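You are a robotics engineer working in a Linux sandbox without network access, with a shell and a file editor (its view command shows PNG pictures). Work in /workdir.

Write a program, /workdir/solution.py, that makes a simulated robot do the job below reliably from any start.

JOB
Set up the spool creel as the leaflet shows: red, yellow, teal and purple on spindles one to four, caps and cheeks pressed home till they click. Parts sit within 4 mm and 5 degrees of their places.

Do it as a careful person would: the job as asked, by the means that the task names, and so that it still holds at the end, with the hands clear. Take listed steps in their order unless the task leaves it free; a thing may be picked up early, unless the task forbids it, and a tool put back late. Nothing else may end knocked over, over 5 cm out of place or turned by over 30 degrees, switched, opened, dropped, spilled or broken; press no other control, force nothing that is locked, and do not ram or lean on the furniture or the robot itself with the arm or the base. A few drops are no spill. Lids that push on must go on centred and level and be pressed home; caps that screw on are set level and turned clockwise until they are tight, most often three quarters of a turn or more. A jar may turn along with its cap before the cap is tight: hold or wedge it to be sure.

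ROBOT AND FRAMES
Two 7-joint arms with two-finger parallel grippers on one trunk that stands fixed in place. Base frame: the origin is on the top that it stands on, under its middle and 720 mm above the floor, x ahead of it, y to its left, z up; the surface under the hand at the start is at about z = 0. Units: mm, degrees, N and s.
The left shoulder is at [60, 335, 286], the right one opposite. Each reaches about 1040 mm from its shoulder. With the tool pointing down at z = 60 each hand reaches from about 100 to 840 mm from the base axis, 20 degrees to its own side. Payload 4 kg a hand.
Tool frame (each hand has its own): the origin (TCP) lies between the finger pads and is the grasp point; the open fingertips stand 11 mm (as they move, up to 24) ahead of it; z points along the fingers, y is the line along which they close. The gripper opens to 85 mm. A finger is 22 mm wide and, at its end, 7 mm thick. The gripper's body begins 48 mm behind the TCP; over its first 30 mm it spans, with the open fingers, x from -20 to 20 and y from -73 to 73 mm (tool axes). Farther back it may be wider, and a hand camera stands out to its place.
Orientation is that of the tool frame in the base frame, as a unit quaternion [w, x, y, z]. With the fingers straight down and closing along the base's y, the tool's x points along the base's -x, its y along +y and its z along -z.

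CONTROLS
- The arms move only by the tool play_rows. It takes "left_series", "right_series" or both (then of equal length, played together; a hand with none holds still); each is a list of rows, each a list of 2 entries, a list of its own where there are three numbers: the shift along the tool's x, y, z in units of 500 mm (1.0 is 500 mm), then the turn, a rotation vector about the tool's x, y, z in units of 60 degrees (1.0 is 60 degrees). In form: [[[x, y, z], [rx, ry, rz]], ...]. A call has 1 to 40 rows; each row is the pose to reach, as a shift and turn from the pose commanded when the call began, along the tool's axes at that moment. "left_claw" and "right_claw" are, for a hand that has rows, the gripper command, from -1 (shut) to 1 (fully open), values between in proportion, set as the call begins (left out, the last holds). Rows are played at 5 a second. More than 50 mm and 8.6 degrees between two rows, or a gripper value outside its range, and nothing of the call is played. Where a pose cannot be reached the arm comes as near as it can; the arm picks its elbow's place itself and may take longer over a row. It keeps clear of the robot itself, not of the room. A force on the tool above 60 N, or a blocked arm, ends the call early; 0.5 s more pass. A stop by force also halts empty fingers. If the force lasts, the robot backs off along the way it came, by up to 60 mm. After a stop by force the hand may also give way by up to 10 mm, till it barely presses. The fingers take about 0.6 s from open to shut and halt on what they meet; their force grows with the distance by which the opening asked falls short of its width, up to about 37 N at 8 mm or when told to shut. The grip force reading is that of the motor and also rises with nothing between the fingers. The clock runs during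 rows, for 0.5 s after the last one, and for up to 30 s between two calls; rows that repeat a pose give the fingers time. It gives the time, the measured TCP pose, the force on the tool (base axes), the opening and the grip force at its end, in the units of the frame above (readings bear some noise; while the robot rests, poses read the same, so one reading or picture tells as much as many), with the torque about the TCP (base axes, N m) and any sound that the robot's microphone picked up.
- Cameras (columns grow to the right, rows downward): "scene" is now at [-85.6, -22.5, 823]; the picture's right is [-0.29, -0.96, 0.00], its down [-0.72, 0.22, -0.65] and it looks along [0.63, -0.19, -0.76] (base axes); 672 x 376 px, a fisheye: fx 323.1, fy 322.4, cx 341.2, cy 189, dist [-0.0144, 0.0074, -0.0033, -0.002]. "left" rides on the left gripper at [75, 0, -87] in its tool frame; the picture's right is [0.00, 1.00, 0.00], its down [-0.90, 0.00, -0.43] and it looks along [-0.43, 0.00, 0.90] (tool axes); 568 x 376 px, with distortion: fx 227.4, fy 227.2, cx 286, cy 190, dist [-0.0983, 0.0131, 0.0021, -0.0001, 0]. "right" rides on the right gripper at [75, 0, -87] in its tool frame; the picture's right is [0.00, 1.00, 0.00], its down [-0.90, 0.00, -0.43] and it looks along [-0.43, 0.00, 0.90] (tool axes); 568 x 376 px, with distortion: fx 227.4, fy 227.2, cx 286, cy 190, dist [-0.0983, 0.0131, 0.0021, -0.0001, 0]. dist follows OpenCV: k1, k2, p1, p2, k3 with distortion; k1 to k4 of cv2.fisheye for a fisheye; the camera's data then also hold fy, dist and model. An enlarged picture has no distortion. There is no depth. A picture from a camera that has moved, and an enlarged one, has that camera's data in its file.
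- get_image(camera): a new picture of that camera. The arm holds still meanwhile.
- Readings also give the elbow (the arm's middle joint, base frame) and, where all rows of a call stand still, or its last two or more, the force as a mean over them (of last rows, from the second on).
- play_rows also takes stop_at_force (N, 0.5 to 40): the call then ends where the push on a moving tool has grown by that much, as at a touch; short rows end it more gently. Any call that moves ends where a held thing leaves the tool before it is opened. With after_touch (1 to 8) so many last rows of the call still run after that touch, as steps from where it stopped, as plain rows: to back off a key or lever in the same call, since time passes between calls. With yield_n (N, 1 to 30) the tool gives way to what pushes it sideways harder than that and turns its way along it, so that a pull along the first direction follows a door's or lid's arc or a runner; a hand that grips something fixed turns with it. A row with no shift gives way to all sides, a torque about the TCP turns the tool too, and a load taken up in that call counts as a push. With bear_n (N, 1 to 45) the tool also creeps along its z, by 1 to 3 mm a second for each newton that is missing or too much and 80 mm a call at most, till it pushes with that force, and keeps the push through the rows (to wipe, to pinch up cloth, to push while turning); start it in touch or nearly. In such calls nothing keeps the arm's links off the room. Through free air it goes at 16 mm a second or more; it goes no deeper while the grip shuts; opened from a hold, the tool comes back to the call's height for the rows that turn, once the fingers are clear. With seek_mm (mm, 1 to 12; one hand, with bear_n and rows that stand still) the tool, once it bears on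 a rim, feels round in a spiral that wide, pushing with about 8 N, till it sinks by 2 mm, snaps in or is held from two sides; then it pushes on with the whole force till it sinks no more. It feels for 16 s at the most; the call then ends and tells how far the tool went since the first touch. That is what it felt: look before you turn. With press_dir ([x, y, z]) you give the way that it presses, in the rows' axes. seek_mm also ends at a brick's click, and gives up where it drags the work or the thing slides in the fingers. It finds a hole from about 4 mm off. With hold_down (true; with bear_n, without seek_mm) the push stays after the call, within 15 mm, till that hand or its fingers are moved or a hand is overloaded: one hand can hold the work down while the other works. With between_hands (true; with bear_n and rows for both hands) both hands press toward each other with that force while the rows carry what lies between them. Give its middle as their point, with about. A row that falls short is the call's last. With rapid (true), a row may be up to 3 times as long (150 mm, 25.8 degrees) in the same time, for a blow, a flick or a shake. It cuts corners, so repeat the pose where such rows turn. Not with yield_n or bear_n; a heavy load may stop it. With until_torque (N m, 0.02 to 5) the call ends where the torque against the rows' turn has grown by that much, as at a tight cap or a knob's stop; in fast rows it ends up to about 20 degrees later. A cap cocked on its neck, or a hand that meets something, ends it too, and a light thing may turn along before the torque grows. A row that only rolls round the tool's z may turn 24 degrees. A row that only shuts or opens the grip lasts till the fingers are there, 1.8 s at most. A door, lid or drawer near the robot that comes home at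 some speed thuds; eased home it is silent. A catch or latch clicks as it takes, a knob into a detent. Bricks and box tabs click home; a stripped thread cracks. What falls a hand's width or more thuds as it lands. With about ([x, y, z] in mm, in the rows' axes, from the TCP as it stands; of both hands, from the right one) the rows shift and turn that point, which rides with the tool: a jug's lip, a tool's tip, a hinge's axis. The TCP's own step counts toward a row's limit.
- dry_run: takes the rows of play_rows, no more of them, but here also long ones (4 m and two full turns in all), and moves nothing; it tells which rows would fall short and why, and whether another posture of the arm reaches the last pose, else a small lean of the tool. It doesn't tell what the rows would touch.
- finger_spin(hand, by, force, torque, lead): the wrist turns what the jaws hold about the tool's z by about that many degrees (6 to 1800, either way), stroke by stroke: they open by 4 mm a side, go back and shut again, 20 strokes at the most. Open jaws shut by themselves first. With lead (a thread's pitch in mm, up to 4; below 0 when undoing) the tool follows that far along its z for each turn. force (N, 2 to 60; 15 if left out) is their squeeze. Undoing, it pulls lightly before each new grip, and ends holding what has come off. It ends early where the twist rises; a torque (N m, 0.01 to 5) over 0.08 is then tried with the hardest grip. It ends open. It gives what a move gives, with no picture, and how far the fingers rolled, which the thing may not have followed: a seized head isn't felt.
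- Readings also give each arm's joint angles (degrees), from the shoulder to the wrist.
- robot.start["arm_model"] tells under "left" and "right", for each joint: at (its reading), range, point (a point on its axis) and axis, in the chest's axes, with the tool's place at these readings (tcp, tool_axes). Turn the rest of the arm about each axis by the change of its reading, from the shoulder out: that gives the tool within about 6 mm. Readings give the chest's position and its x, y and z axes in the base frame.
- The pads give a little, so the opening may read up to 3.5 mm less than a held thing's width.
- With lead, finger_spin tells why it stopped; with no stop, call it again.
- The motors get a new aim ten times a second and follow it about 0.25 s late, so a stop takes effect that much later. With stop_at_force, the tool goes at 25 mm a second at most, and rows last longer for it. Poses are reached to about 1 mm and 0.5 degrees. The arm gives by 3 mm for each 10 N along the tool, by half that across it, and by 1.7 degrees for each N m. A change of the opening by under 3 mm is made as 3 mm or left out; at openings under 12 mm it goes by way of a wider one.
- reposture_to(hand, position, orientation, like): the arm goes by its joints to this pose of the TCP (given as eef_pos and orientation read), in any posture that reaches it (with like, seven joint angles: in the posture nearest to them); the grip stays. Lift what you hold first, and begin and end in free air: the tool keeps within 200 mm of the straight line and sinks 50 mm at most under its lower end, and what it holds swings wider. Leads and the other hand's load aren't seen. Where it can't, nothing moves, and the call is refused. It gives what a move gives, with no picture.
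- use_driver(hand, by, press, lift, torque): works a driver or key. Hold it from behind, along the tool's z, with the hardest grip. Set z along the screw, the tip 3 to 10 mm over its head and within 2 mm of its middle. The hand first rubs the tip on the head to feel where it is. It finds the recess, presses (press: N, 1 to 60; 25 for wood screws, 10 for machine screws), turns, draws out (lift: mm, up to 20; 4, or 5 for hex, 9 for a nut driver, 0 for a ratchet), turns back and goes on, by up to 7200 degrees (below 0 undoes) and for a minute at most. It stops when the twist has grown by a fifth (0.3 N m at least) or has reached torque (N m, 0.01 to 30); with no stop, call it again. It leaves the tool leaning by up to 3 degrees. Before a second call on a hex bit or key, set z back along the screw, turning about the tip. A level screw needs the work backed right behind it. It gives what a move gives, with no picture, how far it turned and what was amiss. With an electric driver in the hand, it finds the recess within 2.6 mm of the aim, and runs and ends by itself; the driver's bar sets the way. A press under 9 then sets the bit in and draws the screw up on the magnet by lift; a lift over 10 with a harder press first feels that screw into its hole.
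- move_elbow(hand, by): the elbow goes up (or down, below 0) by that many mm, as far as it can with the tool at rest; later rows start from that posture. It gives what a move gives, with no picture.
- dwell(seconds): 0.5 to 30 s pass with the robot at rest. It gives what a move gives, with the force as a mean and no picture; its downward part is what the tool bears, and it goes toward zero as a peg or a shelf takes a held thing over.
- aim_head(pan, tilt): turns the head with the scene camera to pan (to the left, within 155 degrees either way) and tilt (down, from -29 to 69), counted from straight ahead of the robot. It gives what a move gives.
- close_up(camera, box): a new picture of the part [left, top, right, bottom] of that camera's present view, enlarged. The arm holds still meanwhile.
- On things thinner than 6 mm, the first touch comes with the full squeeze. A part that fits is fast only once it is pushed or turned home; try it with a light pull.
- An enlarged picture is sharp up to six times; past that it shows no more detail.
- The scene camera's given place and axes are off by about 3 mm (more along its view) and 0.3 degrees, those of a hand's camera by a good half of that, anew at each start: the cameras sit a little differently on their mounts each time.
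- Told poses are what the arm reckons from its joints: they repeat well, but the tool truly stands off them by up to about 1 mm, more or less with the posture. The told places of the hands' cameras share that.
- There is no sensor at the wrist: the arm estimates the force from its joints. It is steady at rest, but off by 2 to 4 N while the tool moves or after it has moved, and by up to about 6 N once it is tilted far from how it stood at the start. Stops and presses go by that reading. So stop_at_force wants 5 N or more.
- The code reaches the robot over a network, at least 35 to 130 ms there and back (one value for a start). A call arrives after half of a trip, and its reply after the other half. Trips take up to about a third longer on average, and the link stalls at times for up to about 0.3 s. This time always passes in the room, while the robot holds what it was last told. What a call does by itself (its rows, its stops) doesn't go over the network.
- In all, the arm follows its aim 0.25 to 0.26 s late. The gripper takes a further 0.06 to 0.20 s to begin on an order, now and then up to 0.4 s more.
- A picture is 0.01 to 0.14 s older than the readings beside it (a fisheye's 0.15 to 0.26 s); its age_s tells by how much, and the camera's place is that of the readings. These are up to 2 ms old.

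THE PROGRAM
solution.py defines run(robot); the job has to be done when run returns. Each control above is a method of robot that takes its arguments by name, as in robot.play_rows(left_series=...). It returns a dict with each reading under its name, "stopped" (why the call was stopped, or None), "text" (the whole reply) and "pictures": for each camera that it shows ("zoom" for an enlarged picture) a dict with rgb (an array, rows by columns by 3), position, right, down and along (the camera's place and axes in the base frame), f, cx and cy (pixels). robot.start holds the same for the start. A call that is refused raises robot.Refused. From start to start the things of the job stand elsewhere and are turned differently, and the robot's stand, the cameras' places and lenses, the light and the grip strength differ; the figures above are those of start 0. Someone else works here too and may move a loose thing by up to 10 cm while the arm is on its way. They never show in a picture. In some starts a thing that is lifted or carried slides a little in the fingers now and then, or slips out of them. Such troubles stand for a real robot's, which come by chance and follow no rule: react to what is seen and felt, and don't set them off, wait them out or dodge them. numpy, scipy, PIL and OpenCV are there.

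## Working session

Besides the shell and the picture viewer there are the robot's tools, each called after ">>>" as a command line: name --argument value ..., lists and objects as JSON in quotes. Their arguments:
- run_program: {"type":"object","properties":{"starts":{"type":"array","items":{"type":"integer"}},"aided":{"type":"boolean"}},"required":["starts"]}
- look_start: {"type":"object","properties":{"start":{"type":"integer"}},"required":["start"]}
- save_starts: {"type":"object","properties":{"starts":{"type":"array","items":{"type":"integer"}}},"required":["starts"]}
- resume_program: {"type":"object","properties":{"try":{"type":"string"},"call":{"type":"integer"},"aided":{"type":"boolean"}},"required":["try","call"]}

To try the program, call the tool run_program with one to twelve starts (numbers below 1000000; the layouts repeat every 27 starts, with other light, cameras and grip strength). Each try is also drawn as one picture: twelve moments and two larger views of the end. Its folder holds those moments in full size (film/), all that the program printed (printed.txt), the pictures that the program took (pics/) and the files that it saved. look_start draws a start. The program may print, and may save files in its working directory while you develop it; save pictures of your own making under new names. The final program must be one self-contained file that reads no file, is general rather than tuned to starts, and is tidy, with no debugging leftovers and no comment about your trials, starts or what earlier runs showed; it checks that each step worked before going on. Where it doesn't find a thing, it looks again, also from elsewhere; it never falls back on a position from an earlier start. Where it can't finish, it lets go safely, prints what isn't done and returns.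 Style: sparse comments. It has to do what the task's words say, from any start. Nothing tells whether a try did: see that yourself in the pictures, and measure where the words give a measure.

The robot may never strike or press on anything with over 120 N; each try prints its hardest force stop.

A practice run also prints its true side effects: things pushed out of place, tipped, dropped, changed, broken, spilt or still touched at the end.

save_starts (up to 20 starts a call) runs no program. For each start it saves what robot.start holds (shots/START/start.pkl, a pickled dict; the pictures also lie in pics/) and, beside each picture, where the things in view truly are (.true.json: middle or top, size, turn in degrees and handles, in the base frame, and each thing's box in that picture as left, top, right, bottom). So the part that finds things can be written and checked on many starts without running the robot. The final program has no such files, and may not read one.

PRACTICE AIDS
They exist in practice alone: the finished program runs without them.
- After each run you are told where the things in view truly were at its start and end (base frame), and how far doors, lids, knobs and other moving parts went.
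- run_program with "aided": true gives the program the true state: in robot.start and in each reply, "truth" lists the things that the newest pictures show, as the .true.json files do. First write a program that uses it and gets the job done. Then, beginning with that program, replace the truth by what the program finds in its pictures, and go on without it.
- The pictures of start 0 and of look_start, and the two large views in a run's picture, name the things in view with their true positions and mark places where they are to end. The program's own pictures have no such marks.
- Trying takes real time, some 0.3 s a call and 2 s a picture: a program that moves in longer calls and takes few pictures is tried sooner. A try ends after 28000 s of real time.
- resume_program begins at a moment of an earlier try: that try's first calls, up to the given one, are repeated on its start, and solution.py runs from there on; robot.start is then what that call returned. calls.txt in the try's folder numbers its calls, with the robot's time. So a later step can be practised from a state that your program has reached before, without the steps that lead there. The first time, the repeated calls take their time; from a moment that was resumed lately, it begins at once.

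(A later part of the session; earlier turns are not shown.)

```bash
cd /workdir; cat src/d_arm.py src/e_hand.py; sed -n 108,300p src/f_bench.py
```

```text
# ---------------------------------------------------------------- the robot's own shape

LENS = np.array([75.0, 0.0, -87.0])
LENS_AXES = np.array([[0, 1, 0], [-0.902, 0, -0.432], [-0.432, 0, 0.902]])
POST = Solid(Piece(47, 47, (0, 335), axis=2))
MAST_FOOT = Solid(Piece(50, 50, (0, 75), axis=2), Piece((-65, 75), 27, (70, 110)))


def fingertip(gap):
    """How far the fingertips stand ahead of the TCP at this opening."""
    return np.sqrt(57 ** 2 - (gap / 2 - 6) ** 2) - 33


def finger_ends(poses, gap):
    """Where the two fingertips are, at each of the tool's poses."""
    return place_balls(poses, np.array([(0, s * gap / 2, fingertip(gap), 0) for s in (-1, 1)]))[..., :3]


@functools.lru_cache(None)
def fingers(gap):
    h, t = gap / 2, fingertip(gap)
    pieces = [Piece(20, 63 + 0.14 * gap, (-97, -49), drawn=False)]
    for s in (-1, 1):
        def side(a, b):
            return sorted((s * a, s * b))
        pieces += [Piece(11, side(h, h + 6.5), (t - 37.5, t)),
                   Piece(8, side(h + 1, h + 10.8), (t - 43, t - 6.5), drawn=False),
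                   Piece(8, side(h + 1, h + 12.7), (t - 43, t - 9), drawn=False),
                   Piece(15, side(h - 1, h + 30), (t - 57, t - 43), drawn=False),
                   Piece(19, side(max(h - 12, 0), min(h + 46, 75)), (t - 76, t - 56), drawn=False)]
    return Solid(*pieces, step=1.5)


@functools.lru_cache(None)
def hand_balls(gap):
    rest = Solid(Piece(38, 38, (-172, -96), axis=2), Piece((-56, -34), 16, (-125, -80)),
                 Piece((63, 98), 13, (-117, -81)), Piece((35, 70), 9, (-128, -102)),
                 Piece((30, 80), 46, (-178, -128)), Piece(46, 46, (-355, -165), axis=2))
    return np.concatenate([fingers(gap).balls, rest.balls])


def place_balls(poses, balls):
    """Balls given in a frame, at each of that frame's poses."""
    centres = balls[:, :3] @ np.swapaxes(poses[..., :3, :3], -1, -2) + poses[..., None, :3, 3]
    return np.concatenate([centres, np.broadcast_to(balls[:, 3:], (*centres.shape[:-1], 1))], -1)


def clearance(balls, things, far):
    """The least gap, up to far, between each set of balls and each thing."""
    x, y, z, r = np.ascontiguousarray(balls.reshape(-1, 4).T)
    lows, highs = [c - r - far for c in (x, y, z)], [c + r + far for c in (x, y, z)]
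    span = np.min(lows, 1), np.max(highs, 1)
    gaps = np.full((len(balls), len(things)), float(far))
    for k, thing in enumerate(things):
        low, high = thing.corners().min(0), thing.corners().max(0)
        if np.all(span[0] < high) and np.all(span[1] > low):
            near = np.flatnonzero(np.all([(lows[a] < high[a]) & (highs[a] > low[a]) for a in range(3)], 0))
            d = thing.distance(np.c_[x[near], y[near], z[near]]) - r[near]
            np.minimum.at(gaps[:, k], near // (len(r) // len(balls)), d)
    return gaps


def rod(a, b, radius):
    length = np.linalg.norm(b - a)
    T = shift(*a)
    T[:3, :3] = Rotation.align_vectors([b - a], [UP])[0].as_matrix()
    return Thing(Solid(Piece(radius, radius, (-radius, length + radius), axis=2)), T)


class Arm:
    """Kinematics of one arm, elbow up; its third joint is the free choice."""

    def __init__(self, start, side):
        model = start["arm_model"][side]
        chest = shift(*start["chest position"])
        chest[:3, :3] = np.array(start["chest axes"], float).T
        self.axes, self.points = unit(np.array(model["axis"]) @ chest[:3, :3].T), apply(chest, model["point"])
        self.at, self.limits = np.array(model["at"]), np.array(model["range"], float)
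        self.limits[0] = -125, 125      # farther round, the arm gets behind the mast
        self.tool = shift(*model["tcp"])
        self.tool[:3, :3] = np.array(model["tool_axes"]).T
        self.tool = chest @ self.tool
        tool, points, axes = (a[0] for a in self.forward(np.zeros((1, 7))))
        self.signs, self.upright = np.sign(axes.sum(1)), tool[:3, :3]
        self.shoulder = np.r_[points[0, :2], points[1, 2]]
        self.lengths = np.diff([*points[1::2, 2], tool[2, 3]])

    def forward(self, joints):
        T = np.tile(np.eye(4), (len(joints), 1, 1))
        points, axes = [], []
        for point, axis, angle in zip(self.points, self.axes, np.radians(joints - self.at).T):
            points.append(T[:, :3, :3] @ point + T[:, :3, 3])
            axes.append(T[:, :3, :3] @ axis)
            T[:, :3, :3] = T[:, :3, :3] @ Rotation.from_rotvec(np.outer(angle, axis)).as_matrix()
            T[:, :3, 3] = points[-1] - T[:, :3, :3] @ point
        return T @ self.tool, np.stack(points, 1), np.stack(axes, 1)

    def inverse(self, poses, third):
        """Joint angles for each pose, and how far they stay from their limits (negative: out of reach)."""
        upper, fore, hand = self.lengths
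        w = poses[:, :3, 3] - hand * poses[:, :3, 2] - self.shoulder
        cos = ((w ** 2).sum(1) - upper ** 2 - fore ** 2) / (2 * upper * fore)
        q4 = np.arccos(np.clip(cos, -1, 1))
        q3 = np.radians(third) * self.signs[2] + np.zeros(len(w))
        a, b, c = fore * np.sin(q4) * np.cos(q3), fore * np.sin(q4) * np.sin(q3), upper + fore * np.cos(q4)
        out = np.sqrt(np.maximum(w[:, 0] ** 2 + w[:, 1] ** 2 - b ** 2, 0))
        q1 = np.arctan2(w[:, 1], w[:, 0]) - np.arctan2(b, out)
        q2 = np.arctan2(out, w[:, 2]) - np.arctan2(a, c)
        elbow = Rotation.from_euler("ZYZ", np.c_[q1, q2, q3]) * Rotation.from_rotvec(np.outer(q4, [0, 1, 0]))
        M = elbow.as_matrix().transpose(0, 2, 1) @ poses[:, :3, :3] @ self.upright.T
        q5, q7 = np.arctan2(M[:, 1, 2], M[:, 0, 2]), np.arctan2(M[:, 2, 1], -M[:, 2, 0])
        q6 = np.arccos(np.clip(M[:, 2, 2], -1, 1))
        joints = np.degrees(np.stack([q1, q2, q3, q4, q5, q6, q7], 1)) * self.signs
        room = np.minimum(joints - self.limits[:, 0], self.limits[:, 1] - joints)
        room[:, 3] = np.minimum(room[:, 3] * 1.5, joints[:, 3] - 14)
        room[:, 5] = np.minimum(room[:, 5], joints[:, 5] - 8)
        return joints, np.where(out > 60, room.min(1), -1)

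    def link_balls(self, joints):
        points = self.forward(joints)[1]
        t = np.linspace(0, 1, 8)[:, None]
        centres = np.concatenate([points[:, 1, None] * (1 - t[2:]) + points[:, 3, None] * t[2:],
                                  points[:, 3, None] * (1 - t[1:]) + points[:, 5, None] * t[1:]], 1)
        return np.concatenate([centres, np.full((*centres.shape[:2], 1), 58.0)], 2)


class Hopeless(Exception):
    """The job can't be finished."""


class Hiccup(Exception):
    """A step did not work out; it may be tried again."""


class Refusal(Hiccup):
    """The robot won't make a move."""


class Bump(Hiccup):
    """The hand has met something, and may have shifted it."""

    def __init__(self, tips):
        super().__init__("the hand met something")
        self.tips = tips


class Awkward(Hiccup):
    """The part in the fingers has to be set down and taken anew."""


class Lost(Hiccup):
    """A part is not where it was taken to be."""

    def __init__(self, part, how):
        super().__init__(f"the {part.name} {how}")
        self.part = part


def pointing_down(yaw, tilt=0.0):
    """The tool's orientation. Its camera looks toward yaw; a positive tilt brings the camera over the TCP."""
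    return turn(z=yaw) @ turn(y=180 + tilt)


class Hand:
    """One hand's moves and pictures, and what it holds."""

    def __init__(self, robot, side, reading, sounds):
        self.robot, self.side, self.reading, self.sounds = robot, side, reading, sounds
        self.arm = Arm(robot.start, side)
        self.correction, self.calibrated = np.eye(4), False
        self.held, self.grasp = None, None

    def call(self, control, **arguments):
        try:
            reply = getattr(self.robot, control)(**arguments)
        except self.robot.Refused as refusal:
            raise Refusal(f"{control} was refused: {refusal}") from None
        self.reading.update(reply)
        self.sounds += re.findall("snap|pop", str(reply.get("heard")))
        if self.held and ("left the tool" in str(reply.get("stopped")) or self.gap < self.grasp.width / 2 - 1):
            load, self.held = self.load, None
            raise Lost(load, "slipped out of the fingers")
        return reply

    @property
    def pose(self):
        T = shift(*self.reading[self.side + "_eef_pos"])
        T[:3, :3] = Rotation.from_quat(np.roll(self.reading[self.side + "_orientation"], -1)).as_matrix()
        return T

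    @property
    def joints(self):
        return np.array(self.reading[self.side + "_joint angles"], float)

    @property
    def gap(self):
        return self.reading[self.side + "_finger_gap"]

    @property
    def force(self):
        return self.reading[self.side + "_ft_force"]

    @property
    def load(self):
        """What it holds, where that is now."""
        return self.held.at(self.pose @ self.held.pose)

    def balls(self):
        """The hand and its load, in the tool's frame."""
        load = [place_balls(self.held.pose, self.held.solid.balls)] if self.held else []
        return np.concatenate([hand_balls(round(self.gap)), *load])

    def lowest(self, pose):
        """The height of the lowest point of the hand and its load, with the tool at that pose."""
        balls = place_balls(pose, self.balls())
        return (balls[:, 2] - balls[:, 3]).min()

    def links(self, joints=None):
        T, points, _ = (a[0] for a in self.arm.forward((self.joints if joints is None else joints)[None]))
        return [rod(points[1], points[3], 52), rod(points[3], points[5], 48), rod(points[5], apply(T, -150 * UP), 48),
                Thing(Solid(Piece((-56, 98), 46, (-178, -80)), Piece(20, 75, (-97, 24))), T)]

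    def series(self, goals, step, rest):
        start = here = self.pose
        poses = []
        for goal in goals:
            n = int(max(apart(here, goal) / step, np.linalg.norm(rotvec(inv(here) @ goal)) / 6)) + 1
            poses += [blend(here, goal, (i + 1) / n) for i in range(n)]
            here = goal
        steps = [inv(start) @ T for T in poses + poses[-1:] * rest]
        return {self.side + "_series": [[(S[:3, 3] / 500).tolist(), (rotvec(S) / 60).tolist()] for S in steps[:40]]}

    def move(self, *goals, step=20.0, rest=1, **options):
        """Straight lines through the goals."""
        return self.call("play_rows", **self.series(goals, step, rest), **options)

    def approach(self, *goals, **options):
        """The same, gently, where nothing should be met."""
        if self.move(*goals, stop_at_force=10, **options)["stopped"]:
            raise Bump(finger_ends(self.pose, self.gap))
        if apart(self.pose, goals[-1]) > 3.5:
            raise Hiccup("the arm falls short")

    def settle(self, goal, within=0.6):
        """To the goal, and then by what it still falls short."""
        for _ in range(3):
            self.move(goal, step=15.0, rest=2)
            if apart(self.pose @ shift(z=40), goal @ shift(z=40)) < within:
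                break

    def open(self, opening, rest=4):
        return self.call("play_rows", **{self.side + "_series": [[[0, 0, 0], [0, 0, 0]]] * rest,
                                         self.side + "_claw": float(np.clip(opening / 42.5 - 1, -1, 1))})

    def swing(self, start, goal):
        """By the joints from one posture to another, in hops that stay near a straight line."""
        poses = self.arm.forward(np.linspace(start, goal, 9))[0]
        path, span = poses[:, :3, 3], np.abs(goal - start).max()
        bulge = np.linalg.norm(path - np.linspace(path[0], path[-1], 9), axis=1).max()
        if bulge < 90 and path[:, 2].min() > path[[0, -1], 2].min() - 30 and span < 130:
            orientation = np.roll(Rotation.from_matrix(poses[-1, :3, :3]).as_quat(), 1)
            with contextlib.suppress(*[Refusal] * int(span > 20)):
                reply = self.call("reposture_to", hand=self.side, position=path[-1].tolist(),
                                  orientation=orientation.tolist(), like=goal.tolist())
                if reply["stopped"]:
                    raise Hiccup(reply["stopped"])
                return
        self.swing(start, (start + goal) / 2)
        self.swing((start + goal) / 2, goal)

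    def look(self, points=None, margin=0.0):
        """A picture of its camera, enlarged to hold these points."""
        eye, T = self.robot.start["pictures"][self.side], self.pose
        size = np.array(eye["rgb"].shape[1::-1], float)
        low, high = np.zeros(2), size
        if points is not None:
            p = (apply(inv(T), points) - LENS) @ LENS_AXES.T
            p[:, 2] = np.maximum(p[:, 2], 0.55 * np.linalg.norm(p[:, :2], axis=1))
            K = np.array([[eye["f"], 0, eye["cx"]], [0, eye["fy"], eye["cy"]], [0, 0, 1]])
            pixels = cv2.projectPoints(p, np.zeros(3), np.zeros(3), K, np.array(eye["dist"], float))[0][:, 0]
            pad = margin * eye["f"] / p[:, 2:]
            low, high = np.clip((pixels - pad).min(0), 0, size), np.clip((pixels + pad).max(0), 0, size)
            half = size / 2 * np.clip(((high - low) / size).max(), 1 / 6, 1)
            middle = np.clip((low + high) / 2, half, size - half)
            low, high = middle - half, middle + half
        reply = self.call("close_up", camera=self.side, box=[int(round(v)) for v in (*low, *high)])
        return View(reply["pictures"]["zoom"], T @ self.correction @ inv(T), [Thing(fingers(round(self.gap)), T)])


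def misplacement(part, seat):
    """How far a part is from lying in that seat, whichever way round: the larger of its mm and its degrees."""
    kind, middle = kind_of(part.name), shift(*part.solid.middle)
    offs = [numbers(inv(seat @ middle) @ part.pose @ T @ middle) * kind.free for T in kind.turns]
    return np.linalg.norm(np.reshape(offs, (-1, 2, 3)), axis=2).max(1).min()


def leeway(part, shifts, turns, axes=np.eye(3)):
    """A spread for fitting in the part's own axes, from one along and about other axes."""
    shares = (axes @ part.pose[:3, :3]).T ** 2
    return np.sqrt(np.r_[shares @ np.square(shifts), shares @ np.square(turns)]) * kind_of(part.name).free


def on_table(pose):
    return shift(*pose[:2, 3]) @ turn(z=yaw_of(pose))


class Bench:
    """What stands on the table, as last seen. Loose parts stand upright by themselves; the others that are still to
    be fitted are in the rack or have fallen. Placed parts are kept in the base's frame."""

    def __init__(self, hands):
        self.hands = hands
        self.posts = [Thing(POST, shift(*hand.arm.shoulder[:2])) for hand in hands]
        self.mast = Thing(MAST_FOOT, np.eye(4))
        self.room = [Thing(Solid(Piece(3000, 3000, (-500, 0))), np.eye(4)),
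                     rod(np.array([0, 0, 90]), np.array([-100, 0, 800]), 25),
                     rod(np.array([-100, -30, 800]), np.array([-100, 30, 800]), 70)]
        self.fixtures, self.scores, self.studied = {}, {}, set()
        self.spots = grid((0, 680), (-760, 760), 40.0).reshape(-1, 3)
        self.unseen = np.ones(len(self.spots), bool)
        self.loose, self.racked, self.fallen, self.placed = [], [], [], []

    @property
    def base(self):
        return self.fixtures["base"]

    @property
    def parts(self):
        return self.fallen + self.racked + self.loose

    def forget(self, part):
        for parts in (self.loose, self.racked, self.fallen):
            parts[:] = [p for p in parts if p is not part]

    def remaining(self):
        return [(name, seat) for name, seat in STEPS if not any(apart(part.pose, seat) < 1 for part in self.placed)]

    def named(self, name):
        return [part for part in self.parts if part.name == name]

    def assembled(self):
        return [part.at(self.base.pose @ part.pose) for part in self.placed]

    def things(self, *without):
        everything = [*self.fixtures.values(), *self.parts, self.mast, *self.posts]
        return [t for t in everything if t not in without] + self.assembled()

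    def obstacles(self, *without):
        """The same with the room; the base comes piece by piece, so that each spindle counts by itself."""
        base = self.fixtures.get("base")
        bits = [Thing(Solid(p), base.pose) for p in BASE.pieces if not p.cut] if base else []
        return self.things(base, *without) + bits + self.room

    def on_top(self, part):
        return np.abs(self.spots - part.middle)[:, :2].max(1).min() < 70

    def has_room_for(self, part, overlap):
        """Whether this part would be over the table, and nothing else is known to be there."""
        edges = apply(part.pose, part.solid.outline(1e3 * UP)[0])
        rough = [self.fixtures[name] for name in (["leaflet"] if part.solid is CAP else ["leaflet", "rack"])]
        others = self.things(part, *rough) + self.room[:1]
        known = any(t.solid is part.solid and np.linalg.norm(t.middle - part.middle) < 13 for t in others)
        in_the_open = self.on_top(part) and self.fixtures["leaflet"].distance(part.middle) > 2
        return in_the_open and not known and all(t.distance(edges).min() > -overlap for t in others)

    def level_at(self, point, name):
        """The height of what a part at this place would rest on."""
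        level = 0.0
        for fixture, top in (("board", 8), ("rack", 6), ("base", DECK)):
            if fixture in self.fixtures:
                spot = apply(inv(self.fixtures[fixture].pose), point)
                if FIXTURES[fixture].pieces[0].distance(spot * [1, 1, 0] + UP) < 0:
                    level = top
                if (fixture, name) == ("board", "washer") and np.linalg.norm(spot[:2] - PEGS, axis=1).min() < 16:
                    level = 16
        return level

    def find_fixtures(self, views):
        for name, solid in FIXTURES.items():
            if self.scores.get(name, 0) < 1.8 * PATTERNS[name].least:
                area = ((350, 740), (-500, 500)) if name == "leaflet" else TABLE
                for score, pose in PATTERNS[name].search(views, *area)[:1]:
                    if score > self.scores.get(name, 0):
                        self.fixtures[name], self.scores[name] = Thing(solid, pose, name), score
                        if name == "rack":
                            self.racked = [new_part(part, pose @ place) for part, place in IN_RACK]

    def find_walls(self, views):
        x, y = self.fixtures["leaflet"].middle[:2]
        far = PATTERNS["far wall"].search(views, (x + 90, x + 230), (y + 480, y + 480))[0][1][0, 3]
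        side = PATTERNS["side wall"].search(views, (500, 500), (-900, -400))[0][1][1, 3]
        between = np.abs(self.spots[:, 1] - side - WIDTH / 2) < WIDTH / 2 - 20
        self.spots = self.spots[between & (self.spots[:, 0] < far - 40)]
        self.unseen = np.ones(len(self.spots), bool)
        self.room += [Thing(Solid(Piece((far - 10, 3000), 3000, 3000)), np.eye(4)),
                      Thing(Solid(Piece(3000, (-3000, side + 3), 3000)), np.eye(4))]

    def yarn_of(self, views, pose):
        """The colour of the spool at this pose, if its side shows."""
        angles = np.radians(np.arange(0, 360, 10))
        side = apply(pose, [(25 * np.cos(a), 25 * np.sin(a), z) for a in angles for z in range(12, 62, 8)])
        shares = np.zeros(len(YARNS))
        for view in views:
            seen = side[view.sees(side, [Thing(SPOOL, pose)])]
            if len(seen) > 5:
                shares = np.maximum(shares, [view.likeness(yarn, seen[None]).mean() for yarn in YARNS])
        return YARNS[shares.argmax()] if shares.max() > 0.2 else None

    def shows_colour_of(self, part, views):
        """Whether a bar or spool would have the right colour there. A single view may miss a spool's side."""
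        if part.solid is SPOOL:
            yarn = self.yarn_of(views, part.pose)
            return part.name == f"{yarn} spool" if yarn else len(views) == 1
        return part.solid is not BAR or np.mean([view.tint("steel", part, self.things()) for view in views]) > 0.2

    def sightings(self, views, name, pattern, x, y):
        """Scores and poses of a pattern, each on the level that a part would rest on there."""
        for score, pose in PATTERNS[pattern].search(views, x, y, 16 if name == "washer" else 0):
            level = self.level_at(pose[:3, 3], name)
            middle = apply(pose, [0, 0, PATTERNS[pattern].marks[0][1]])
            middle = views[0].on_level(views[0].project(middle), middle[2] - pose[2, 3] + level)
            yield score, shift(*middle[:2], level) @ turn(z=yaw_of(pose))

    def take_stock(self, views, x=TABLE[0], y=TABLE[1]):
        """Brings the list of loose parts up to date with what these views show of that area."""
        screens = [part if part.solid is SPOOL else part.boxed(10) for part in self.racked + self.fallen]
        screens += self.things(*self.parts) + [link for hand in self.hands for link in hand.links()[:2]]
        taken = [thing.boxed(3) for thing in self.things(*self.loose, *self.racked, self.fixtures.get("board"))]

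        def shows(part, screens, margin):
            top = apply(part.pose, (0.6 * ANY_WAY[::6, :3, 0] + 1.2 * UP) * part.solid.high)
            return np.any([view.sees(top, screens, margin) for view in views], 0).mean()

        def in_sight(part):
            clear = self.on_top(part) and all(t.distance(part.middle) > 0 for t in taken)
            return clear and shows(part, screens + found, 0) > 0.6

        found = []
        for name in ("spool", "washer", "cap"):
            for score, pose in self.sightings(views, name, name, x, y):
                part = new_part(name, pose)
                if name == "spool":
                    yarn = self.yarn_of(views, pose)
                    known = [p.name for p in self.loose if p.solid is SPOOL and apart(p.pose, pose) < 15]
                    part.name = f"{yarn} spool" if yarn else known[0] if known and score > 0.5 else None
                if part.name and in_sight(part):
                    starts = [part.at(pose @ T) for T in [np.eye(4), *OFF_SHADOW * (name == "cap")]]
                    fits = [fit(views, start, (6, 6, 0.3, 0, 0, 0), screens + found) for start in starts]
                    part.pose, share = best_of((T, share * in_sight(part.at(T))) for T, share in fits)
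                    if share > KINDS[name].least:
                        found.append(part)
                        self.scores[part] = score * share
        for old in self.loose:
            inside = x[0] + 15 < old.middle[0] < x[1] - 15 and y[0] + 15 < old.middle[1] < y[1] - 15
            again = any(p.solid is old.solid and apart(p.pose, old.pose) < 22 for p in found)
            if not again and not (inside and shows(old, screens + found, 20) == 1):
                found.append(old)
        self.loose = found
        within = np.all((self.spots[:, :2] > (x[0], y[0])) & (self.spots[:, :2] < (x[1], y[1])), axis=1)
        self.unseen &= ~(within & np.any([view.sees(self.spots + 10 * UP, screens + found, 10) for view in views], 0))

    def guesses(self, view, name, x, y):
        """The ways that a stray part of that name might stand or lie in this area of a picture."""
        kind, short = kind_of(name), name.split()[-1]
        if short in PATTERNS:
            rests = [kind.upright, *ALSO_RESTS.get(short, ())]
            for _, pose in list(self.sightings([view], short, short, x, y))[:5]:
                yield from (pose @ rest for rest in rests)
        if "flat " + name in PATTERNS:
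            for _, pose in list(self.sightings([view], name, "flat " + name, x, y))[:6]:
                yield from (shift(z=z) @ pose @ kind.flat for z in ((0, 12, 24) if pose[2, 3] == 6 else (0,)))
        yield from (self.fixtures["rack"].pose @ place for part, place in IN_RACK if part == name)
        seats = [self.base.pose @ seat for part, seat in self.remaining() if part == name]
        yield from (seat @ T for seat in seats for T in [np.eye(4), *kind.askew])
```

```bash
cd /workdir; cat src/g_plan.py
```

```text
# ---------------------------------------------------------------- choosing postures and ways

PARKED = np.array([0, -25, 0, 50, 0, 55, 90.0])
CARRY = 138.0


def crowding(gaps, ample, least):
    """A cost that grows as the gaps shrink, and is infinite where one is too small."""
    return np.where(gaps.min(-1) < least, np.inf, (np.clip(1 - gaps / ample, 0, None) ** 2).sum(-1) * 8)


def lift_of(part):
    """How far a part has to rise to pass over everything."""
    return max(CARRY - part.corners()[:, 2].min(), 12)


def upward(lows, rise):
    """Tracks: for each pose, those on the way straight up from it."""
    return np.stack([shift(z=rise * t) @ lows for t in (0, 0.08, 0.2, 0.35, 0.55, 0.75, 1)], 1)


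def aside(poses, ahead):
    """The tool moved so that its camera sees what was under the load."""
    across = unit(poses[..., :3, 1] * [1, 1, 0])
    moved = poses.copy()
    moved[..., :3, 3] += ahead * np.cross(across, UP) + 22 * across
    return moved


def from_above(tools):
    return (tools[:, 2, 2] < -0.5) & (np.abs(tools[:, 2, 1]) < 0.5)


class Planner:
    def __init__(self, bench):
        self.bench = bench
        self.tried, self.shunned, self.snags = [], [], []

    def around(self, hand):
        """What the links of this hand's arm have to keep clear of."""
        return self.bench.obstacles(self.bench.posts[self.bench.hands.index(hand)], *self.bench.parts)

    def stances(self, hand, tracks, cost):
        """The best posture at the end of each track of tool poses, with its cost."""
        best, postures = np.full(len(tracks), np.inf), np.zeros((len(tracks), 7))
        things = self.around(hand) + [link for h in self.bench.hands if h is not hand for link in h.links(PARKED)]
        for third in range(-75, 76, 15):
            joints, room = hand.arm.inverse(tracks.reshape(-1, 4, 4), third)
            joints, room = joints.reshape(len(tracks), -1, 7), room.reshape(len(tracks), -1).min(1)
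            here = cost + crowding(room[:, None], 40, 5) + (third / 45) ** 2 + (np.ptp(joints, axis=1).max(1) / 40) ** 2
            for side, posture in self.shunned:
                here += 12 * (side == hand.side) * np.exp(-(np.abs(joints[:, -1] - posture).max(1) / 25) ** 2)
            live = np.flatnonzero(here < best)
            if len(live):
                balls = hand.arm.link_balls(joints[live][:, [0, -1]].reshape(-1, 7)).reshape(len(live), -1, 4)
                here = here[live] + crowding(clearance(balls, things, 70), 70, 12)
                better = live[here < best[live]]
                best[better], postures[better] = here[here < best[live]], joints[better, -1]
        return best, postures

    def room_for(self, tracks, gap, *without, least=0.5):
        """The cost of how near the hand comes to things along each track, and to where it has bumped before."""
        gaps = clearance(place_balls(tracks, hand_balls(round(min(gap, 85)))), self.bench.obstacles(*without), 18)
        cost = crowding(gaps, 18, least) + crowding(gaps, 3, least) / 2 + (tracks[:, 0, 2, 1] / 0.3) ** 2
        for snag in self.snags:
            off = np.linalg.norm((finger_ends(tracks[:, 0], gap) - snag)[..., :2], axis=2).min(1)
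            cost += 10 * np.exp(-(off / 20) ** 2)
        return cost

    def placings(self, part, grasp, tool, *without):
        """The ways to set a part down where it is, with the tool so in its frame: its poses, tracks and costs."""
        kind = kind_of(part.name)
        seats = (part.pose @ kind.turns)[from_above(part.pose @ kind.turns @ tool)]
        if not len(seats):
            return seats, seats, np.array([np.inf])
        tracks = upward(shift(z=grasp.let_go) @ seats @ tool, lift_of(part) - grasp.let_go)
        tracks = np.concatenate([tracks, aside(tracks[:, -1:], -15 if part.solid.long else 40)], 1)
        return seats, tracks, self.room_for(tracks, grasp.width + kind.slack, *without, least=-1.5)

    def pick(self, part, seat, *without):
        """The cost, hand, posture over the part, turn of the part and grasp that suit both the part and its seat."""
        kind, best = kind_of(part.name), (np.inf,)
        for grasp in sorted(kind.grasps, key=lambda grasp: grasp.cost):
            turns = kind.turns[from_above(part.pose @ kind.turns @ grasp.pose)]
            if not len(turns) or grasp.cost > best[0]:
                continue
            ups = upward(part.pose @ turns @ grasp.pose, lift_of(part))
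            up_cost = self.room_for(ups, grasp.opening, part, *without)
            if not np.isfinite(up_cost.min()):
                continue
            _, downs, down_cost = self.placings(part.at(seat), grasp, grasp.pose, part, *without)
            for hand in self.bench.hands if np.isfinite(down_cost.min()) else ():
                (a, starts), (b, ends) = self.stances(hand, ups, up_cost), self.stances(hand, downs, down_cost)
                total = (a + np.abs(starts - hand.joints).max(1) / 200)[:, None] + b + grasp.cost
                total += np.abs(starts[:, None] - ends).max(2) / 120
                if total.min() < best[0]:
                    i = total.min(1).argmin()
                    best = total.min(), hand, starts[i], turns[i], grasp
        return best

    def place(self, hand, seat):
        """The posture beside the seat, and the part's pose in it."""
        seats, tracks, cost = self.placings(hand.held.at(seat), hand.grasp, inv(hand.held.pose))
        if np.isfinite(cost.min()):
            cost, postures = self.stances(hand, tracks, cost)
            cost += np.abs(postures - hand.joints).max(1) / 120
        if not np.isfinite(cost.min()):
            raise Awkward(f"the {hand.held.name} can't be set down as it is held")
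        return postures[cost.argmin()], seats[cost.argmin()]

    def resting_places(self, part):
        """Poses in which the part could stand or lie in the clear, the handiest first."""
        bench, kind = self.bench, kind_of(part.name)
        low, high = bench.spots.min(0) + [140, 70, -1], bench.spots.max(0) - [140, 70, -1]
        spots = bench.spots[np.all((bench.spots > low) & (bench.spots < high), axis=1) & ~bench.unseen]
        others, rests = bench.things(part) + bench.room[1:], []
        for lie, turns in ((kind.upright, ANY_WAY[:1 if kind.free is ROUND else 12:3]), (kind.flat, ANY_WAY[::3])):
            poses = np.array([shift(*spot) @ T @ lie for spot in spots for T in turns])
            room = clearance(place_balls(poses, part.boxed(0).solid.balls), others, 70).min(1)
            worth = room - np.linalg.norm(poses[:, :3, 3] - part.middle, axis=1) / 25 - np.abs(poses[:, 1, 3]) / 15
            chosen = []
            for pose in poses[room > 15][np.argsort(-worth[room > 15])]:
                if all(apart(pose, other) > 110 or np.linalg.norm(rotvec(inv(other) @ pose)) > 1 for other in chosen):
                    chosen.append(pose)
            rests += chosen[:8 * len(turns)]
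        return rests

    def relay(self, part, seat):
        """A resting place from which the part can go to its seat or be stood up, and the plan to take it there."""
        rests = self.resting_places(part)
        for rest in rests:
            cost, *plan = self.pick(part, rest)
            onward = (self.pick(part.at(rest), goal, part)[0] for goal in [seat, *rests[:4]])
            if np.isfinite(cost) and any(map(np.isfinite, onward)):
                return rest, plan
        return None

    def meeting(self, giver, taker, grasp):
        """Postures in mid-air from which one hand can take the other's load, and the load's turn for that grasp."""
        poses = np.concatenate([shift(330, 0, 400) @ ANY_WAY @ turn(x=roll) for roll in (45, -45)])
        gives = poses @ inv(giver.held.pose)
        spin = min(TWO_WAYS, key=lambda T: (giver.held.pose @ T @ grasp.pose)[0, 0])
        tracks = np.stack([poses @ spin @ grasp.pose @ shift(z=-back) for back in (0, 50, 100)], 1)
        facing = 20 * gives[:, 1, 2] * np.sign(giver.arm.shoulder[1])
        (a, held), (b, ready) = self.stances(giver, gives[:, None], facing), self.stances(taker, tracks, facing)
        return held[(a + b).argmin()], ready[(a + b).argmin()], spin

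    def vantage(self, hand, point, distance, seen_from=(), part=None):
        """A posture from which the hand's camera sees the point, and from another side than before. A part there is
        to be hidden little, and to be seen in depth from the two sides together."""
        back = shift(*-(LENS + distance * unit(np.array([-0.25, 0, 1]))))
        tilts = (-30, -15, 0, 15, 35)
        poses = np.concatenate([shift(*point) @ ANY_WAY @ pointing_down(0, tilt) @ back for tilt in tilts])
        eyes = poses[:, :3] @ [*LENS, 1]
        cost = crowding(clearance(place_balls(poses, hand.balls()), self.bench.obstacles(), 60), 60, 25)
        cost += 6 * (1 + poses[:, 2, 2])
        for T in seen_from:
            cost += 5 * np.maximum(0, poses[:, :3, 1] @ T[:3, 1]) ** 2
            if part:
                line = T[:3, 1] if kind_of(part.name).free is ROUND else part.pose[:3, 0]
                cost += 25 * np.exp(-(np.cross(unit(eyes - point), unit(apply(T, LENS) - point)) @ line / 0.35) ** 2)
        if part:
            marks = apply(part.pose, np.random.default_rng(0).choice(part.solid.outline(1e3 * UP)[0], 24))
            rays = np.tile(marks, (len(eyes), 1)), np.repeat(eyes, 24, 0)
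            hidden = [thing.hides(*rays) for thing in self.bench.things(part)]
            cost += 40 * np.any(hidden, 0).reshape(-1, 24).mean(1)
        cost, postures = self.stances(hand, poses[:, None], cost)
        cost += np.abs(postures - hand.joints).max(1) / 120
        return cost.min(), postures[cost.argmin()]

    def touching(self, part, tracks, cost):
        """The hand, its posture and the number of the track that suit shut fingertips best."""
        cost, options = cost + self.room_for(tracks, 0, *self.bench.fallen, least=-1.5), []
        for hand in self.bench.hands:
            total, postures = self.stances(hand, tracks, cost)
            total += np.abs(postures - hand.joints).max(1) / 40
            options.append((total.min(), hand, postures[total.argmin()], total.argmin()))
        total, *best = min(options, key=lambda option: option[0])
        if not np.isfinite(total):
            raise Lost(part, "is where the fingers can't get at it")
        return best

    def pressing(self, part):
        """The hand, its posture over a part, and the pose in which its shut fingertips rest on the part."""
        top = part.pose @ shift(z=part.solid.high[2]) @ kind_of(part.name).turns
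        tools = np.concatenate([top @ pointing_down(yaw, tilt) @ shift(z=-fingertip(0))
                                for yaw, tilt in ((0, 0), (25, 0), (-25, 0), (0, 15), (0, -15))])
        hand, posture, k = self.touching(part, upward(tools, CARRY - top[0, 2, 3]), 600 * (1 + tools[:, 2, 2]))
        return hand, posture, tools[k]

    def dragging(self, part):
        """The same with the fingertips' edge just behind the top of a part, and the way that leads it clear."""
        above = part.middle + np.outer(np.arange(60), UP)
        top = above[part.distance(above) < 5][-1] - 5 * UP
        things, steps = self.bench.obstacles(part), (on_table(part.pose) @ ANY_WAY)[:, :3, 0]
        poses = np.array([[shift(*2 * UP + step * far) @ part.pose for far in (8, 20, 35)] for step in steps])
        cost = crowding(clearance(place_balls(poses, part.solid.balls), things, 3), 3, -2)
        cost += crowding(clearance(np.c_[top + 35 * steps, np.zeros(len(steps))], things, 70), 70, 0)
        edges = np.concatenate([ANY_WAY @ pointing_down(0, tilt) @ shift(11 * np.sign(tilt), 0, -fingertip(0))
                                for tilt in (0, 25, -25, 45, -45, 60)])
        best, lift = np.argsort(cost)[:5], CARRY - top[2]
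        tools = np.concatenate([shift(*top - 3 * step) @ edges for step in steps[best]])
        ways = np.repeat([shift(*40 * step) for step in steps[best]], len(edges), 0)
        tracks = np.concatenate([upward(ways @ tools, lift), upward(tools, lift)], 1)
        hand, posture, k = self.touching(part, tracks, 10 * np.repeat(cost[best], len(edges)))
        return hand, posture, tools[k], unit(ways[k, :3, 3])

    def is_free(self, hand, way):
        """Whether the arm may swing through these postures; near the ends it may be as close to things as there."""
        joints = np.concatenate([np.linspace(a, b, int(np.abs(b - a).max() / 3) + 2) for a, b in zip(way, way[1:])])
        poses = hand.arm.forward(joints)[0]
        other = [link for h in self.bench.hands if h is not hand for link in h.links()]
        other += [h.load for h in self.bench.hands if h is not hand and h.held]
        low = Thing(Solid(Piece(3000, 3000, (-500, 75))), np.eye(4))
        gone = np.r_[0, np.cumsum(np.abs(np.diff(joints, axis=0)).max(1))][:, None]
        for balls, things in ((place_balls(poses, hand.balls()), self.bench.obstacles() + other + [low]),
                              (hand.arm.link_balls(joints), self.around(hand) + other)):
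            gaps = clearance(balls, things, 25)
            need = np.minimum(np.minimum(gaps[0] + 0.3 * gone, gaps[-1] + 0.3 * (gone[-1] - gone)) - 3, 18)
            if np.any(gaps < need):
                return False
        return True

    def ways(self, hand, goal):
        """Lists of postures that lead to the goal, the plainest first."""
        start = hand.joints
        yield [start, goal]

        def lifted(joints, by):
            higher, room = hand.arm.inverse(shift(z=by) @ hand.arm.forward(joints[None])[0], joints[2])
            return higher[0] if room[0] > 2 else joints

        for by in (40, 100, 200, 300):
            yield [start, lifted((start + goal) / 2, by), goal]
            yield [start, lifted(start, by), lifted(goal, by), goal]
        random = np.random.default_rng(0)
        for k in range(150):
            a, b = lifted(start, random.uniform(0, 300)), lifted(goal, random.uniform(0, 300))
            middle = lifted(a + (b - a) * random.uniform(size=7), 100) + random.normal(size=7) * (5 + k / 8)
            yield [start, a, np.clip(middle, *(hand.arm.limits + [5, -5]).T), b, goal]

    def travel(self, hand, goal):
        if np.abs(hand.joints - goal).max() < 1:
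            return
        way = next((way for way in self.ways(hand, goal) if self.is_free(hand, way)), None)
        if way is None:
            raise Awkward("the arm finds no free way")
        for a, b in zip(way, way[1:]):
            if np.abs(b - a).max() > 0.5:
                hand.swing(a, b)

    def go(self, hand, goal):
        """Takes this arm to a posture, with the other one out of its way."""
        self.tried = [(hand.side, goal)]
        for other in self.bench.hands:
            if other is not hand and np.abs(other.joints - PARKED).max() > 8:
                self.travel(other, PARKED)
        self.travel(hand, goal)
```

```bash
cd /workdir; cp solution.py /tmp/solution_046.py; rm -rf /tmp/src_046; cp -r src /tmp/src_046; md5sum solution.py
```

```text
383e4eed1becbfe8ff7f186732b14a63  solution.py
```

>>> run_program --starts '[108,114,119,132]'

```text
start 108: the program ran to its end; ended at 1520 s after 784 calls; force stops 0; side effects: none; picture: runs/046_start108/film.png
truly, at the start (base frame, mm): creel base middle [319.0, -182.0, 58.0], turned -89.0 degrees; felt brake washer middle [244.0, 212.0, 19.0], turned -90.0 degrees; red yarn spool middle [95.0, 89.0, 35.0], turned -173.0 degrees; felt brake washer middle [298.0, 212.0, 19.0], turned -90.0 degrees; yellow yarn spool middle [314.0, 29.0, 35.0], turned -17.0 degrees; felt brake washer middle [352.0, 212.0, 19.0], turned -90.0 degrees; teal yarn spool middle [153.0, -105.0, 35.0], turned 117.0 degrees; felt brake washer middle [406.0, 212.0, 19.0], turned -90.0 degrees; purple yarn spool middle [337.0, 132.0, 35.0], turned 86.0 degrees; tension bar middle [289.0, -488.0, 21.0], turned -99.0 degrees; tension bar middle [281.0, -542.0, 21.0], turned -99.0 degrees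; reed middle [273.0, -598.0, 47.0], turned -9.0 degrees; stop cap middle [421.0, 367.0, 10.0], turned -92.0 degrees; stop cap middle [123.0, 26.0, 10.0], turned 32.0 degrees; stop cap middle [526.0, 73.0, 10.0], turned 118.0 degrees; stop cap middle [269.0, 339.0, 10.0], turned -72.0 degrees
truly, at the end (base frame, mm): creel base middle [319.0, -182.0, 58.0], turned -89.0 degrees; felt brake washer middle [368.0, -285.0, 28.0], turned -131.0 degrees; red yarn spool middle [365.0, -75.0, 65.0], turned 113.0 degrees; felt brake washer middle [364.0, -76.0, 28.0], turned -165.0 degrees; yellow yarn spool middle [365.0, -146.0, 65.0], turned -46.0 degrees; felt brake washer middle [366.0, -216.0, 28.0], turned -128.0 degrees; teal yarn spool middle [366.0, -215.0, 65.0], turned 148.0 degrees; felt brake washer middle [365.0, -146.0, 28.0], turned 59.0 degrees; purple yarn spool middle [369.0, -287.0, 65.0], turned 57.0 degrees; tension bar middle [300.0, -182.0, 66.0], turned 1.0 degrees; tension bar middle [259.0, -184.0, 66.0], turned 1.0 degrees; reed middle [279.0, -182.0, 68.0], turned 91.0 degrees; stop cap middle [364.0, -76.0, 113.0], turned -166.0 degrees; stop cap middle [365.0, -146.0, 113.0], turned -55.0 degrees; stop cap middle [368.0, -286.0, 113.0], turned 121.0 degrees; stop cap middle [367.0, -216.0, 113.0], turned -40.0 degrees
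The creel is set up.

start 114: the program ran to its end; ended at 1121 s after 549 calls; force stops 0; side effects: none; picture: runs/046_start114/film.png
truly, at the start (base frame, mm): creel base middle [352.0, 47.0, 58.0], turned -89.0 degrees; felt brake washer middle [244.0, 412.0, 19.0], turned -90.0 degrees; red yarn spool middle [80.0, 229.0, 35.0], turned 166.0 degrees; felt brake washer middle [298.0, 412.0, 19.0], turned -90.0 degrees; yellow yarn spool middle [167.0, 235.0, 35.0], turned -173.0 degrees; felt brake washer middle [352.0, 412.0, 19.0], turned -90.0 degrees; teal yarn spool middle [271.0, 582.0, 35.0], turned -128.0 degrees; felt brake washer middle [406.0, 412.0, 19.0], turned -90.0 degrees; purple yarn spool middle [311.0, 312.0, 35.0], turned 172.0 degrees; tension bar middle [278.0, -267.0, 21.0], turned -103.0 degrees; tension bar middle [266.0, -320.0, 21.0], turned -103.0 degrees; reed middle [253.0, -374.0, 47.0], turned -13.0 degrees; stop cap middle [125.0, 106.0, 10.0], turned -16.0 degrees; stop cap middle [455.0, 310.0, 10.0], turned 47.0 degrees; stop cap middle [180.0, 355.0, 10.0], turned -43.0 degrees; slotted cheek middle [230.0, -184.0, 43.0], turned -103.0 degrees
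truly, at the end (base frame, mm): creel base middle [352.0, 47.0, 58.0], turned -89.0 degrees; red yarn spool middle [396.0, 153.0, 65.0], turned 81.0 degrees; felt brake washer middle [396.0, 153.0, 28.0], turned -64.0 degrees; yellow yarn spool middle [398.0, 84.0, 65.0], turned 134.0 degrees; felt brake washer middle [398.0, 83.0, 28.0], turned -61.0 degrees; teal yarn spool middle [399.0, 12.0, 65.0], turned -170.0 degrees; felt brake washer middle [399.0, 14.0, 28.0], turned 162.0 degrees; purple yarn spool middle [401.0, -57.0, 65.0], turned -158.0 degrees; tension bar middle [333.0, 46.0, 66.0], turned 1.0 degrees; tension bar middle [291.0, 47.0, 66.0], turned 1.0 degrees; reed middle [312.0, 45.0, 68.0], turned 91.0 degrees; stop cap middle [398.0, 83.0, 113.0], turned -90.0 degrees; stop cap middle [400.0, 13.0, 114.0], turned -39.0 degrees; stop cap middle [401.0, -57.0, 113.0], turned -51.0 degrees; stop cap middle [396.0, 153.0, 113.0], turned -57.0 degrees; slotted cheek middle [310.0, 146.0, 47.0], turned -89.0 degrees
The creel is set up.

start 119: the program ran to its end; ended at 930 s after 488 calls; force stops 0; side effects: none; picture: runs/046_start119/film.png
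truly, at the start (base frame, mm): creel base middle [233.0, 10.0, 58.0], turned -5.0 degrees; felt brake washer middle [162.0, 326.0, 19.0], turned -90.0 degrees; red yarn spool middle [571.0, 144.0, 35.0], turned 104.0 degrees; felt brake washer middle [216.0, 326.0, 19.0], turned -90.0 degrees; yellow yarn spool middle [243.0, -177.0, 35.0], turned -78.0 degrees; felt brake washer middle [270.0, 326.0, 19.0], turned -90.0 degrees; teal yarn spool middle [443.0, 459.0, 35.0], turned 18.0 degrees; felt brake washer middle [324.0, 327.0, 19.0], turned -90.0 degrees; purple yarn spool middle [427.0, 257.0, 35.0], turned 26.0 degrees; tension bar middle [325.0, -325.0, 21.0], turned -94.0 degrees; tension bar middle [322.0, -380.0, 21.0], turned -94.0 degrees; reed middle [318.0, -436.0, 47.0], turned -4.0 degrees; stop cap middle [588.0, 271.0, 10.0], turned -127.0 degrees; stop cap middle [86.0, 149.0, 10.0], turned 81.0 degrees; stop cap middle [290.0, 194.0, 10.0], turned 47.0 degrees; stop cap middle [185.0, 202.0, 10.0], turned 124.0 degrees
truly, at the end (base frame, mm): creel base middle [233.0, 10.0, 58.0], turned -5.0 degrees; red yarn spool middle [133.0, 66.0, 65.0], turned 44.0 degrees; felt brake washer middle [272.0, 54.0, 28.0], turned -138.0 degrees; yellow yarn spool middle [201.0, 60.0, 65.0], turned -128.0 degrees; felt brake washer middle [133.0, 66.0, 28.0], turned -51.0 degrees; teal yarn spool middle [272.0, 54.0, 65.0], turned -46.0 degrees; felt brake washer middle [342.0, 49.0, 28.0], turned -76.0 degrees; purple yarn spool middle [341.0, 48.0, 65.0], turned 6.0 degrees; tension bar middle [232.0, -9.0, 66.0], turned -95.0 degrees; tension bar middle [228.0, -51.0, 66.0], turned -95.0 degrees; reed middle [230.0, -29.0, 68.0], turned 175.0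 degrees; stop cap middle [272.0, 55.0, 113.0], turned 153.0 degrees; stop cap middle [342.0, 49.0, 113.0], turned 3.0 degrees; stop cap middle [132.0, 66.0, 113.0], turned 69.0 degrees; stop cap middle [202.0, 60.0, 113.0], turned 119.0 degrees; slotted cheek middle [130.0, -21.0, 47.0], turned -5.0 degrees
The creel is set up.

start 132: the program ran to its end; ended at 1090 s after 547 calls; force stops 0; side effects: none; picture: runs/046_start132/film.png
truly, at the start (base frame, mm): creel base middle [199.0, 161.0, 58.0], turned 9.0 degrees; felt brake washer middle [232.0, 416.0, 19.0], turned -91.0 degrees; red yarn spool middle [437.0, 301.0, 35.0], turned -84.0 degrees; felt brake washer middle [286.0, 415.0, 19.0], turned -91.0 degrees; yellow yarn spool middle [319.0, 9.0, 35.0], turned -78.0 degrees; felt brake washer middle [340.0, 414.0, 19.0], turned -91.0 degrees; teal yarn spool middle [404.0, 552.0, 35.0], turned -60.0 degrees; felt brake washer middle [394.0, 413.0, 19.0], turned -91.0 degrees; purple yarn spool middle [463.0, 207.0, 35.0], turned 17.0 degrees; tension bar middle [252.0, -238.0, 21.0], turned -81.0 degrees; tension bar middle [261.0, -292.0, 21.0], turned -81.0 degrees; reed middle [269.0, -347.0, 47.0], turned 9.0 degrees; stop cap middle [333.0, 557.0, 10.0], turned 153.0 degrees; stop cap middle [370.0, 485.0, 18.0], turned 122.0 degrees; stop cap middle [172.0, 549.0, 10.0], turned -153.0 degrees; stop cap middle [342.0, 320.0, 10.0], turned -134.0 degrees
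truly, at the end (base frame, mm): creel base middle [199.0, 161.0, 58.0], turned 9.0 degrees; felt brake washer middle [296.0, 223.0, 28.0], turned -74.0 degrees; red yarn spool middle [89.0, 192.0, 65.0], turned -30.0 degrees; felt brake washer middle [158.0, 202.0, 28.0], turned -109.0 degrees; yellow yarn spool middle [157.0, 202.0, 65.0], turned -85.0 degrees; felt brake washer middle [88.0, 191.0, 28.0], turned -153.0 degrees; teal yarn spool middle [226.0, 212.0, 65.0], turned -172.0 degrees; felt brake washer middle [227.0, 213.0, 28.0], turned -59.0 degrees; purple yarn spool middle [295.0, 224.0, 65.0], turned 87.0 degrees; tension bar middle [201.0, 142.0, 66.0], turned -81.0 degrees; tension bar middle [209.0, 101.0, 66.0], turned -81.0 degrees; reed middle [205.0, 121.0, 68.0], turned -171.0 degrees; stop cap middle [88.0, 192.0, 113.0], turned -88.0 degrees; stop cap middle [296.0, 223.0, 113.0], turned 10.0 degrees; stop cap middle [158.0, 202.0, 113.0], turned 171.0 degrees; stop cap middle [227.0, 212.0, 113.0], turned -111.0 degrees
The creel is set up.
```

```bash
cd /workdir; md5sum solution.py; ls runs | tail -8; ls runs/046_start108; wc -l runs/046_start*/calls.txt; head -5 runs/046_start108/calls.txt; grep -n -i "left the tool\|stopped\|thud\|pop" runs/046_start108/calls.txt | cut -c1-200 | head -40
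```

```text
383e4eed1becbfe8ff7f186732b14a63  solution.py
042_start24
043_start24
044_start24
045_start24
046_start108
046_start114
046_start119
046_start132
calls.txt
film
film.png
pics
printed.txt
solution.py
  784 runs/046_start108/calls.txt
  549 runs/046_start114/calls.txt
  488 runs/046_start119/calls.txt
  547 runs/046_start132/calls.txt
 2368 total
1 2.1 s reposture_to
2 4.2 s reposture_to
3 7.7 s reposture_to
4 11.2 s reposture_to
5 12.5 s aim_head
```

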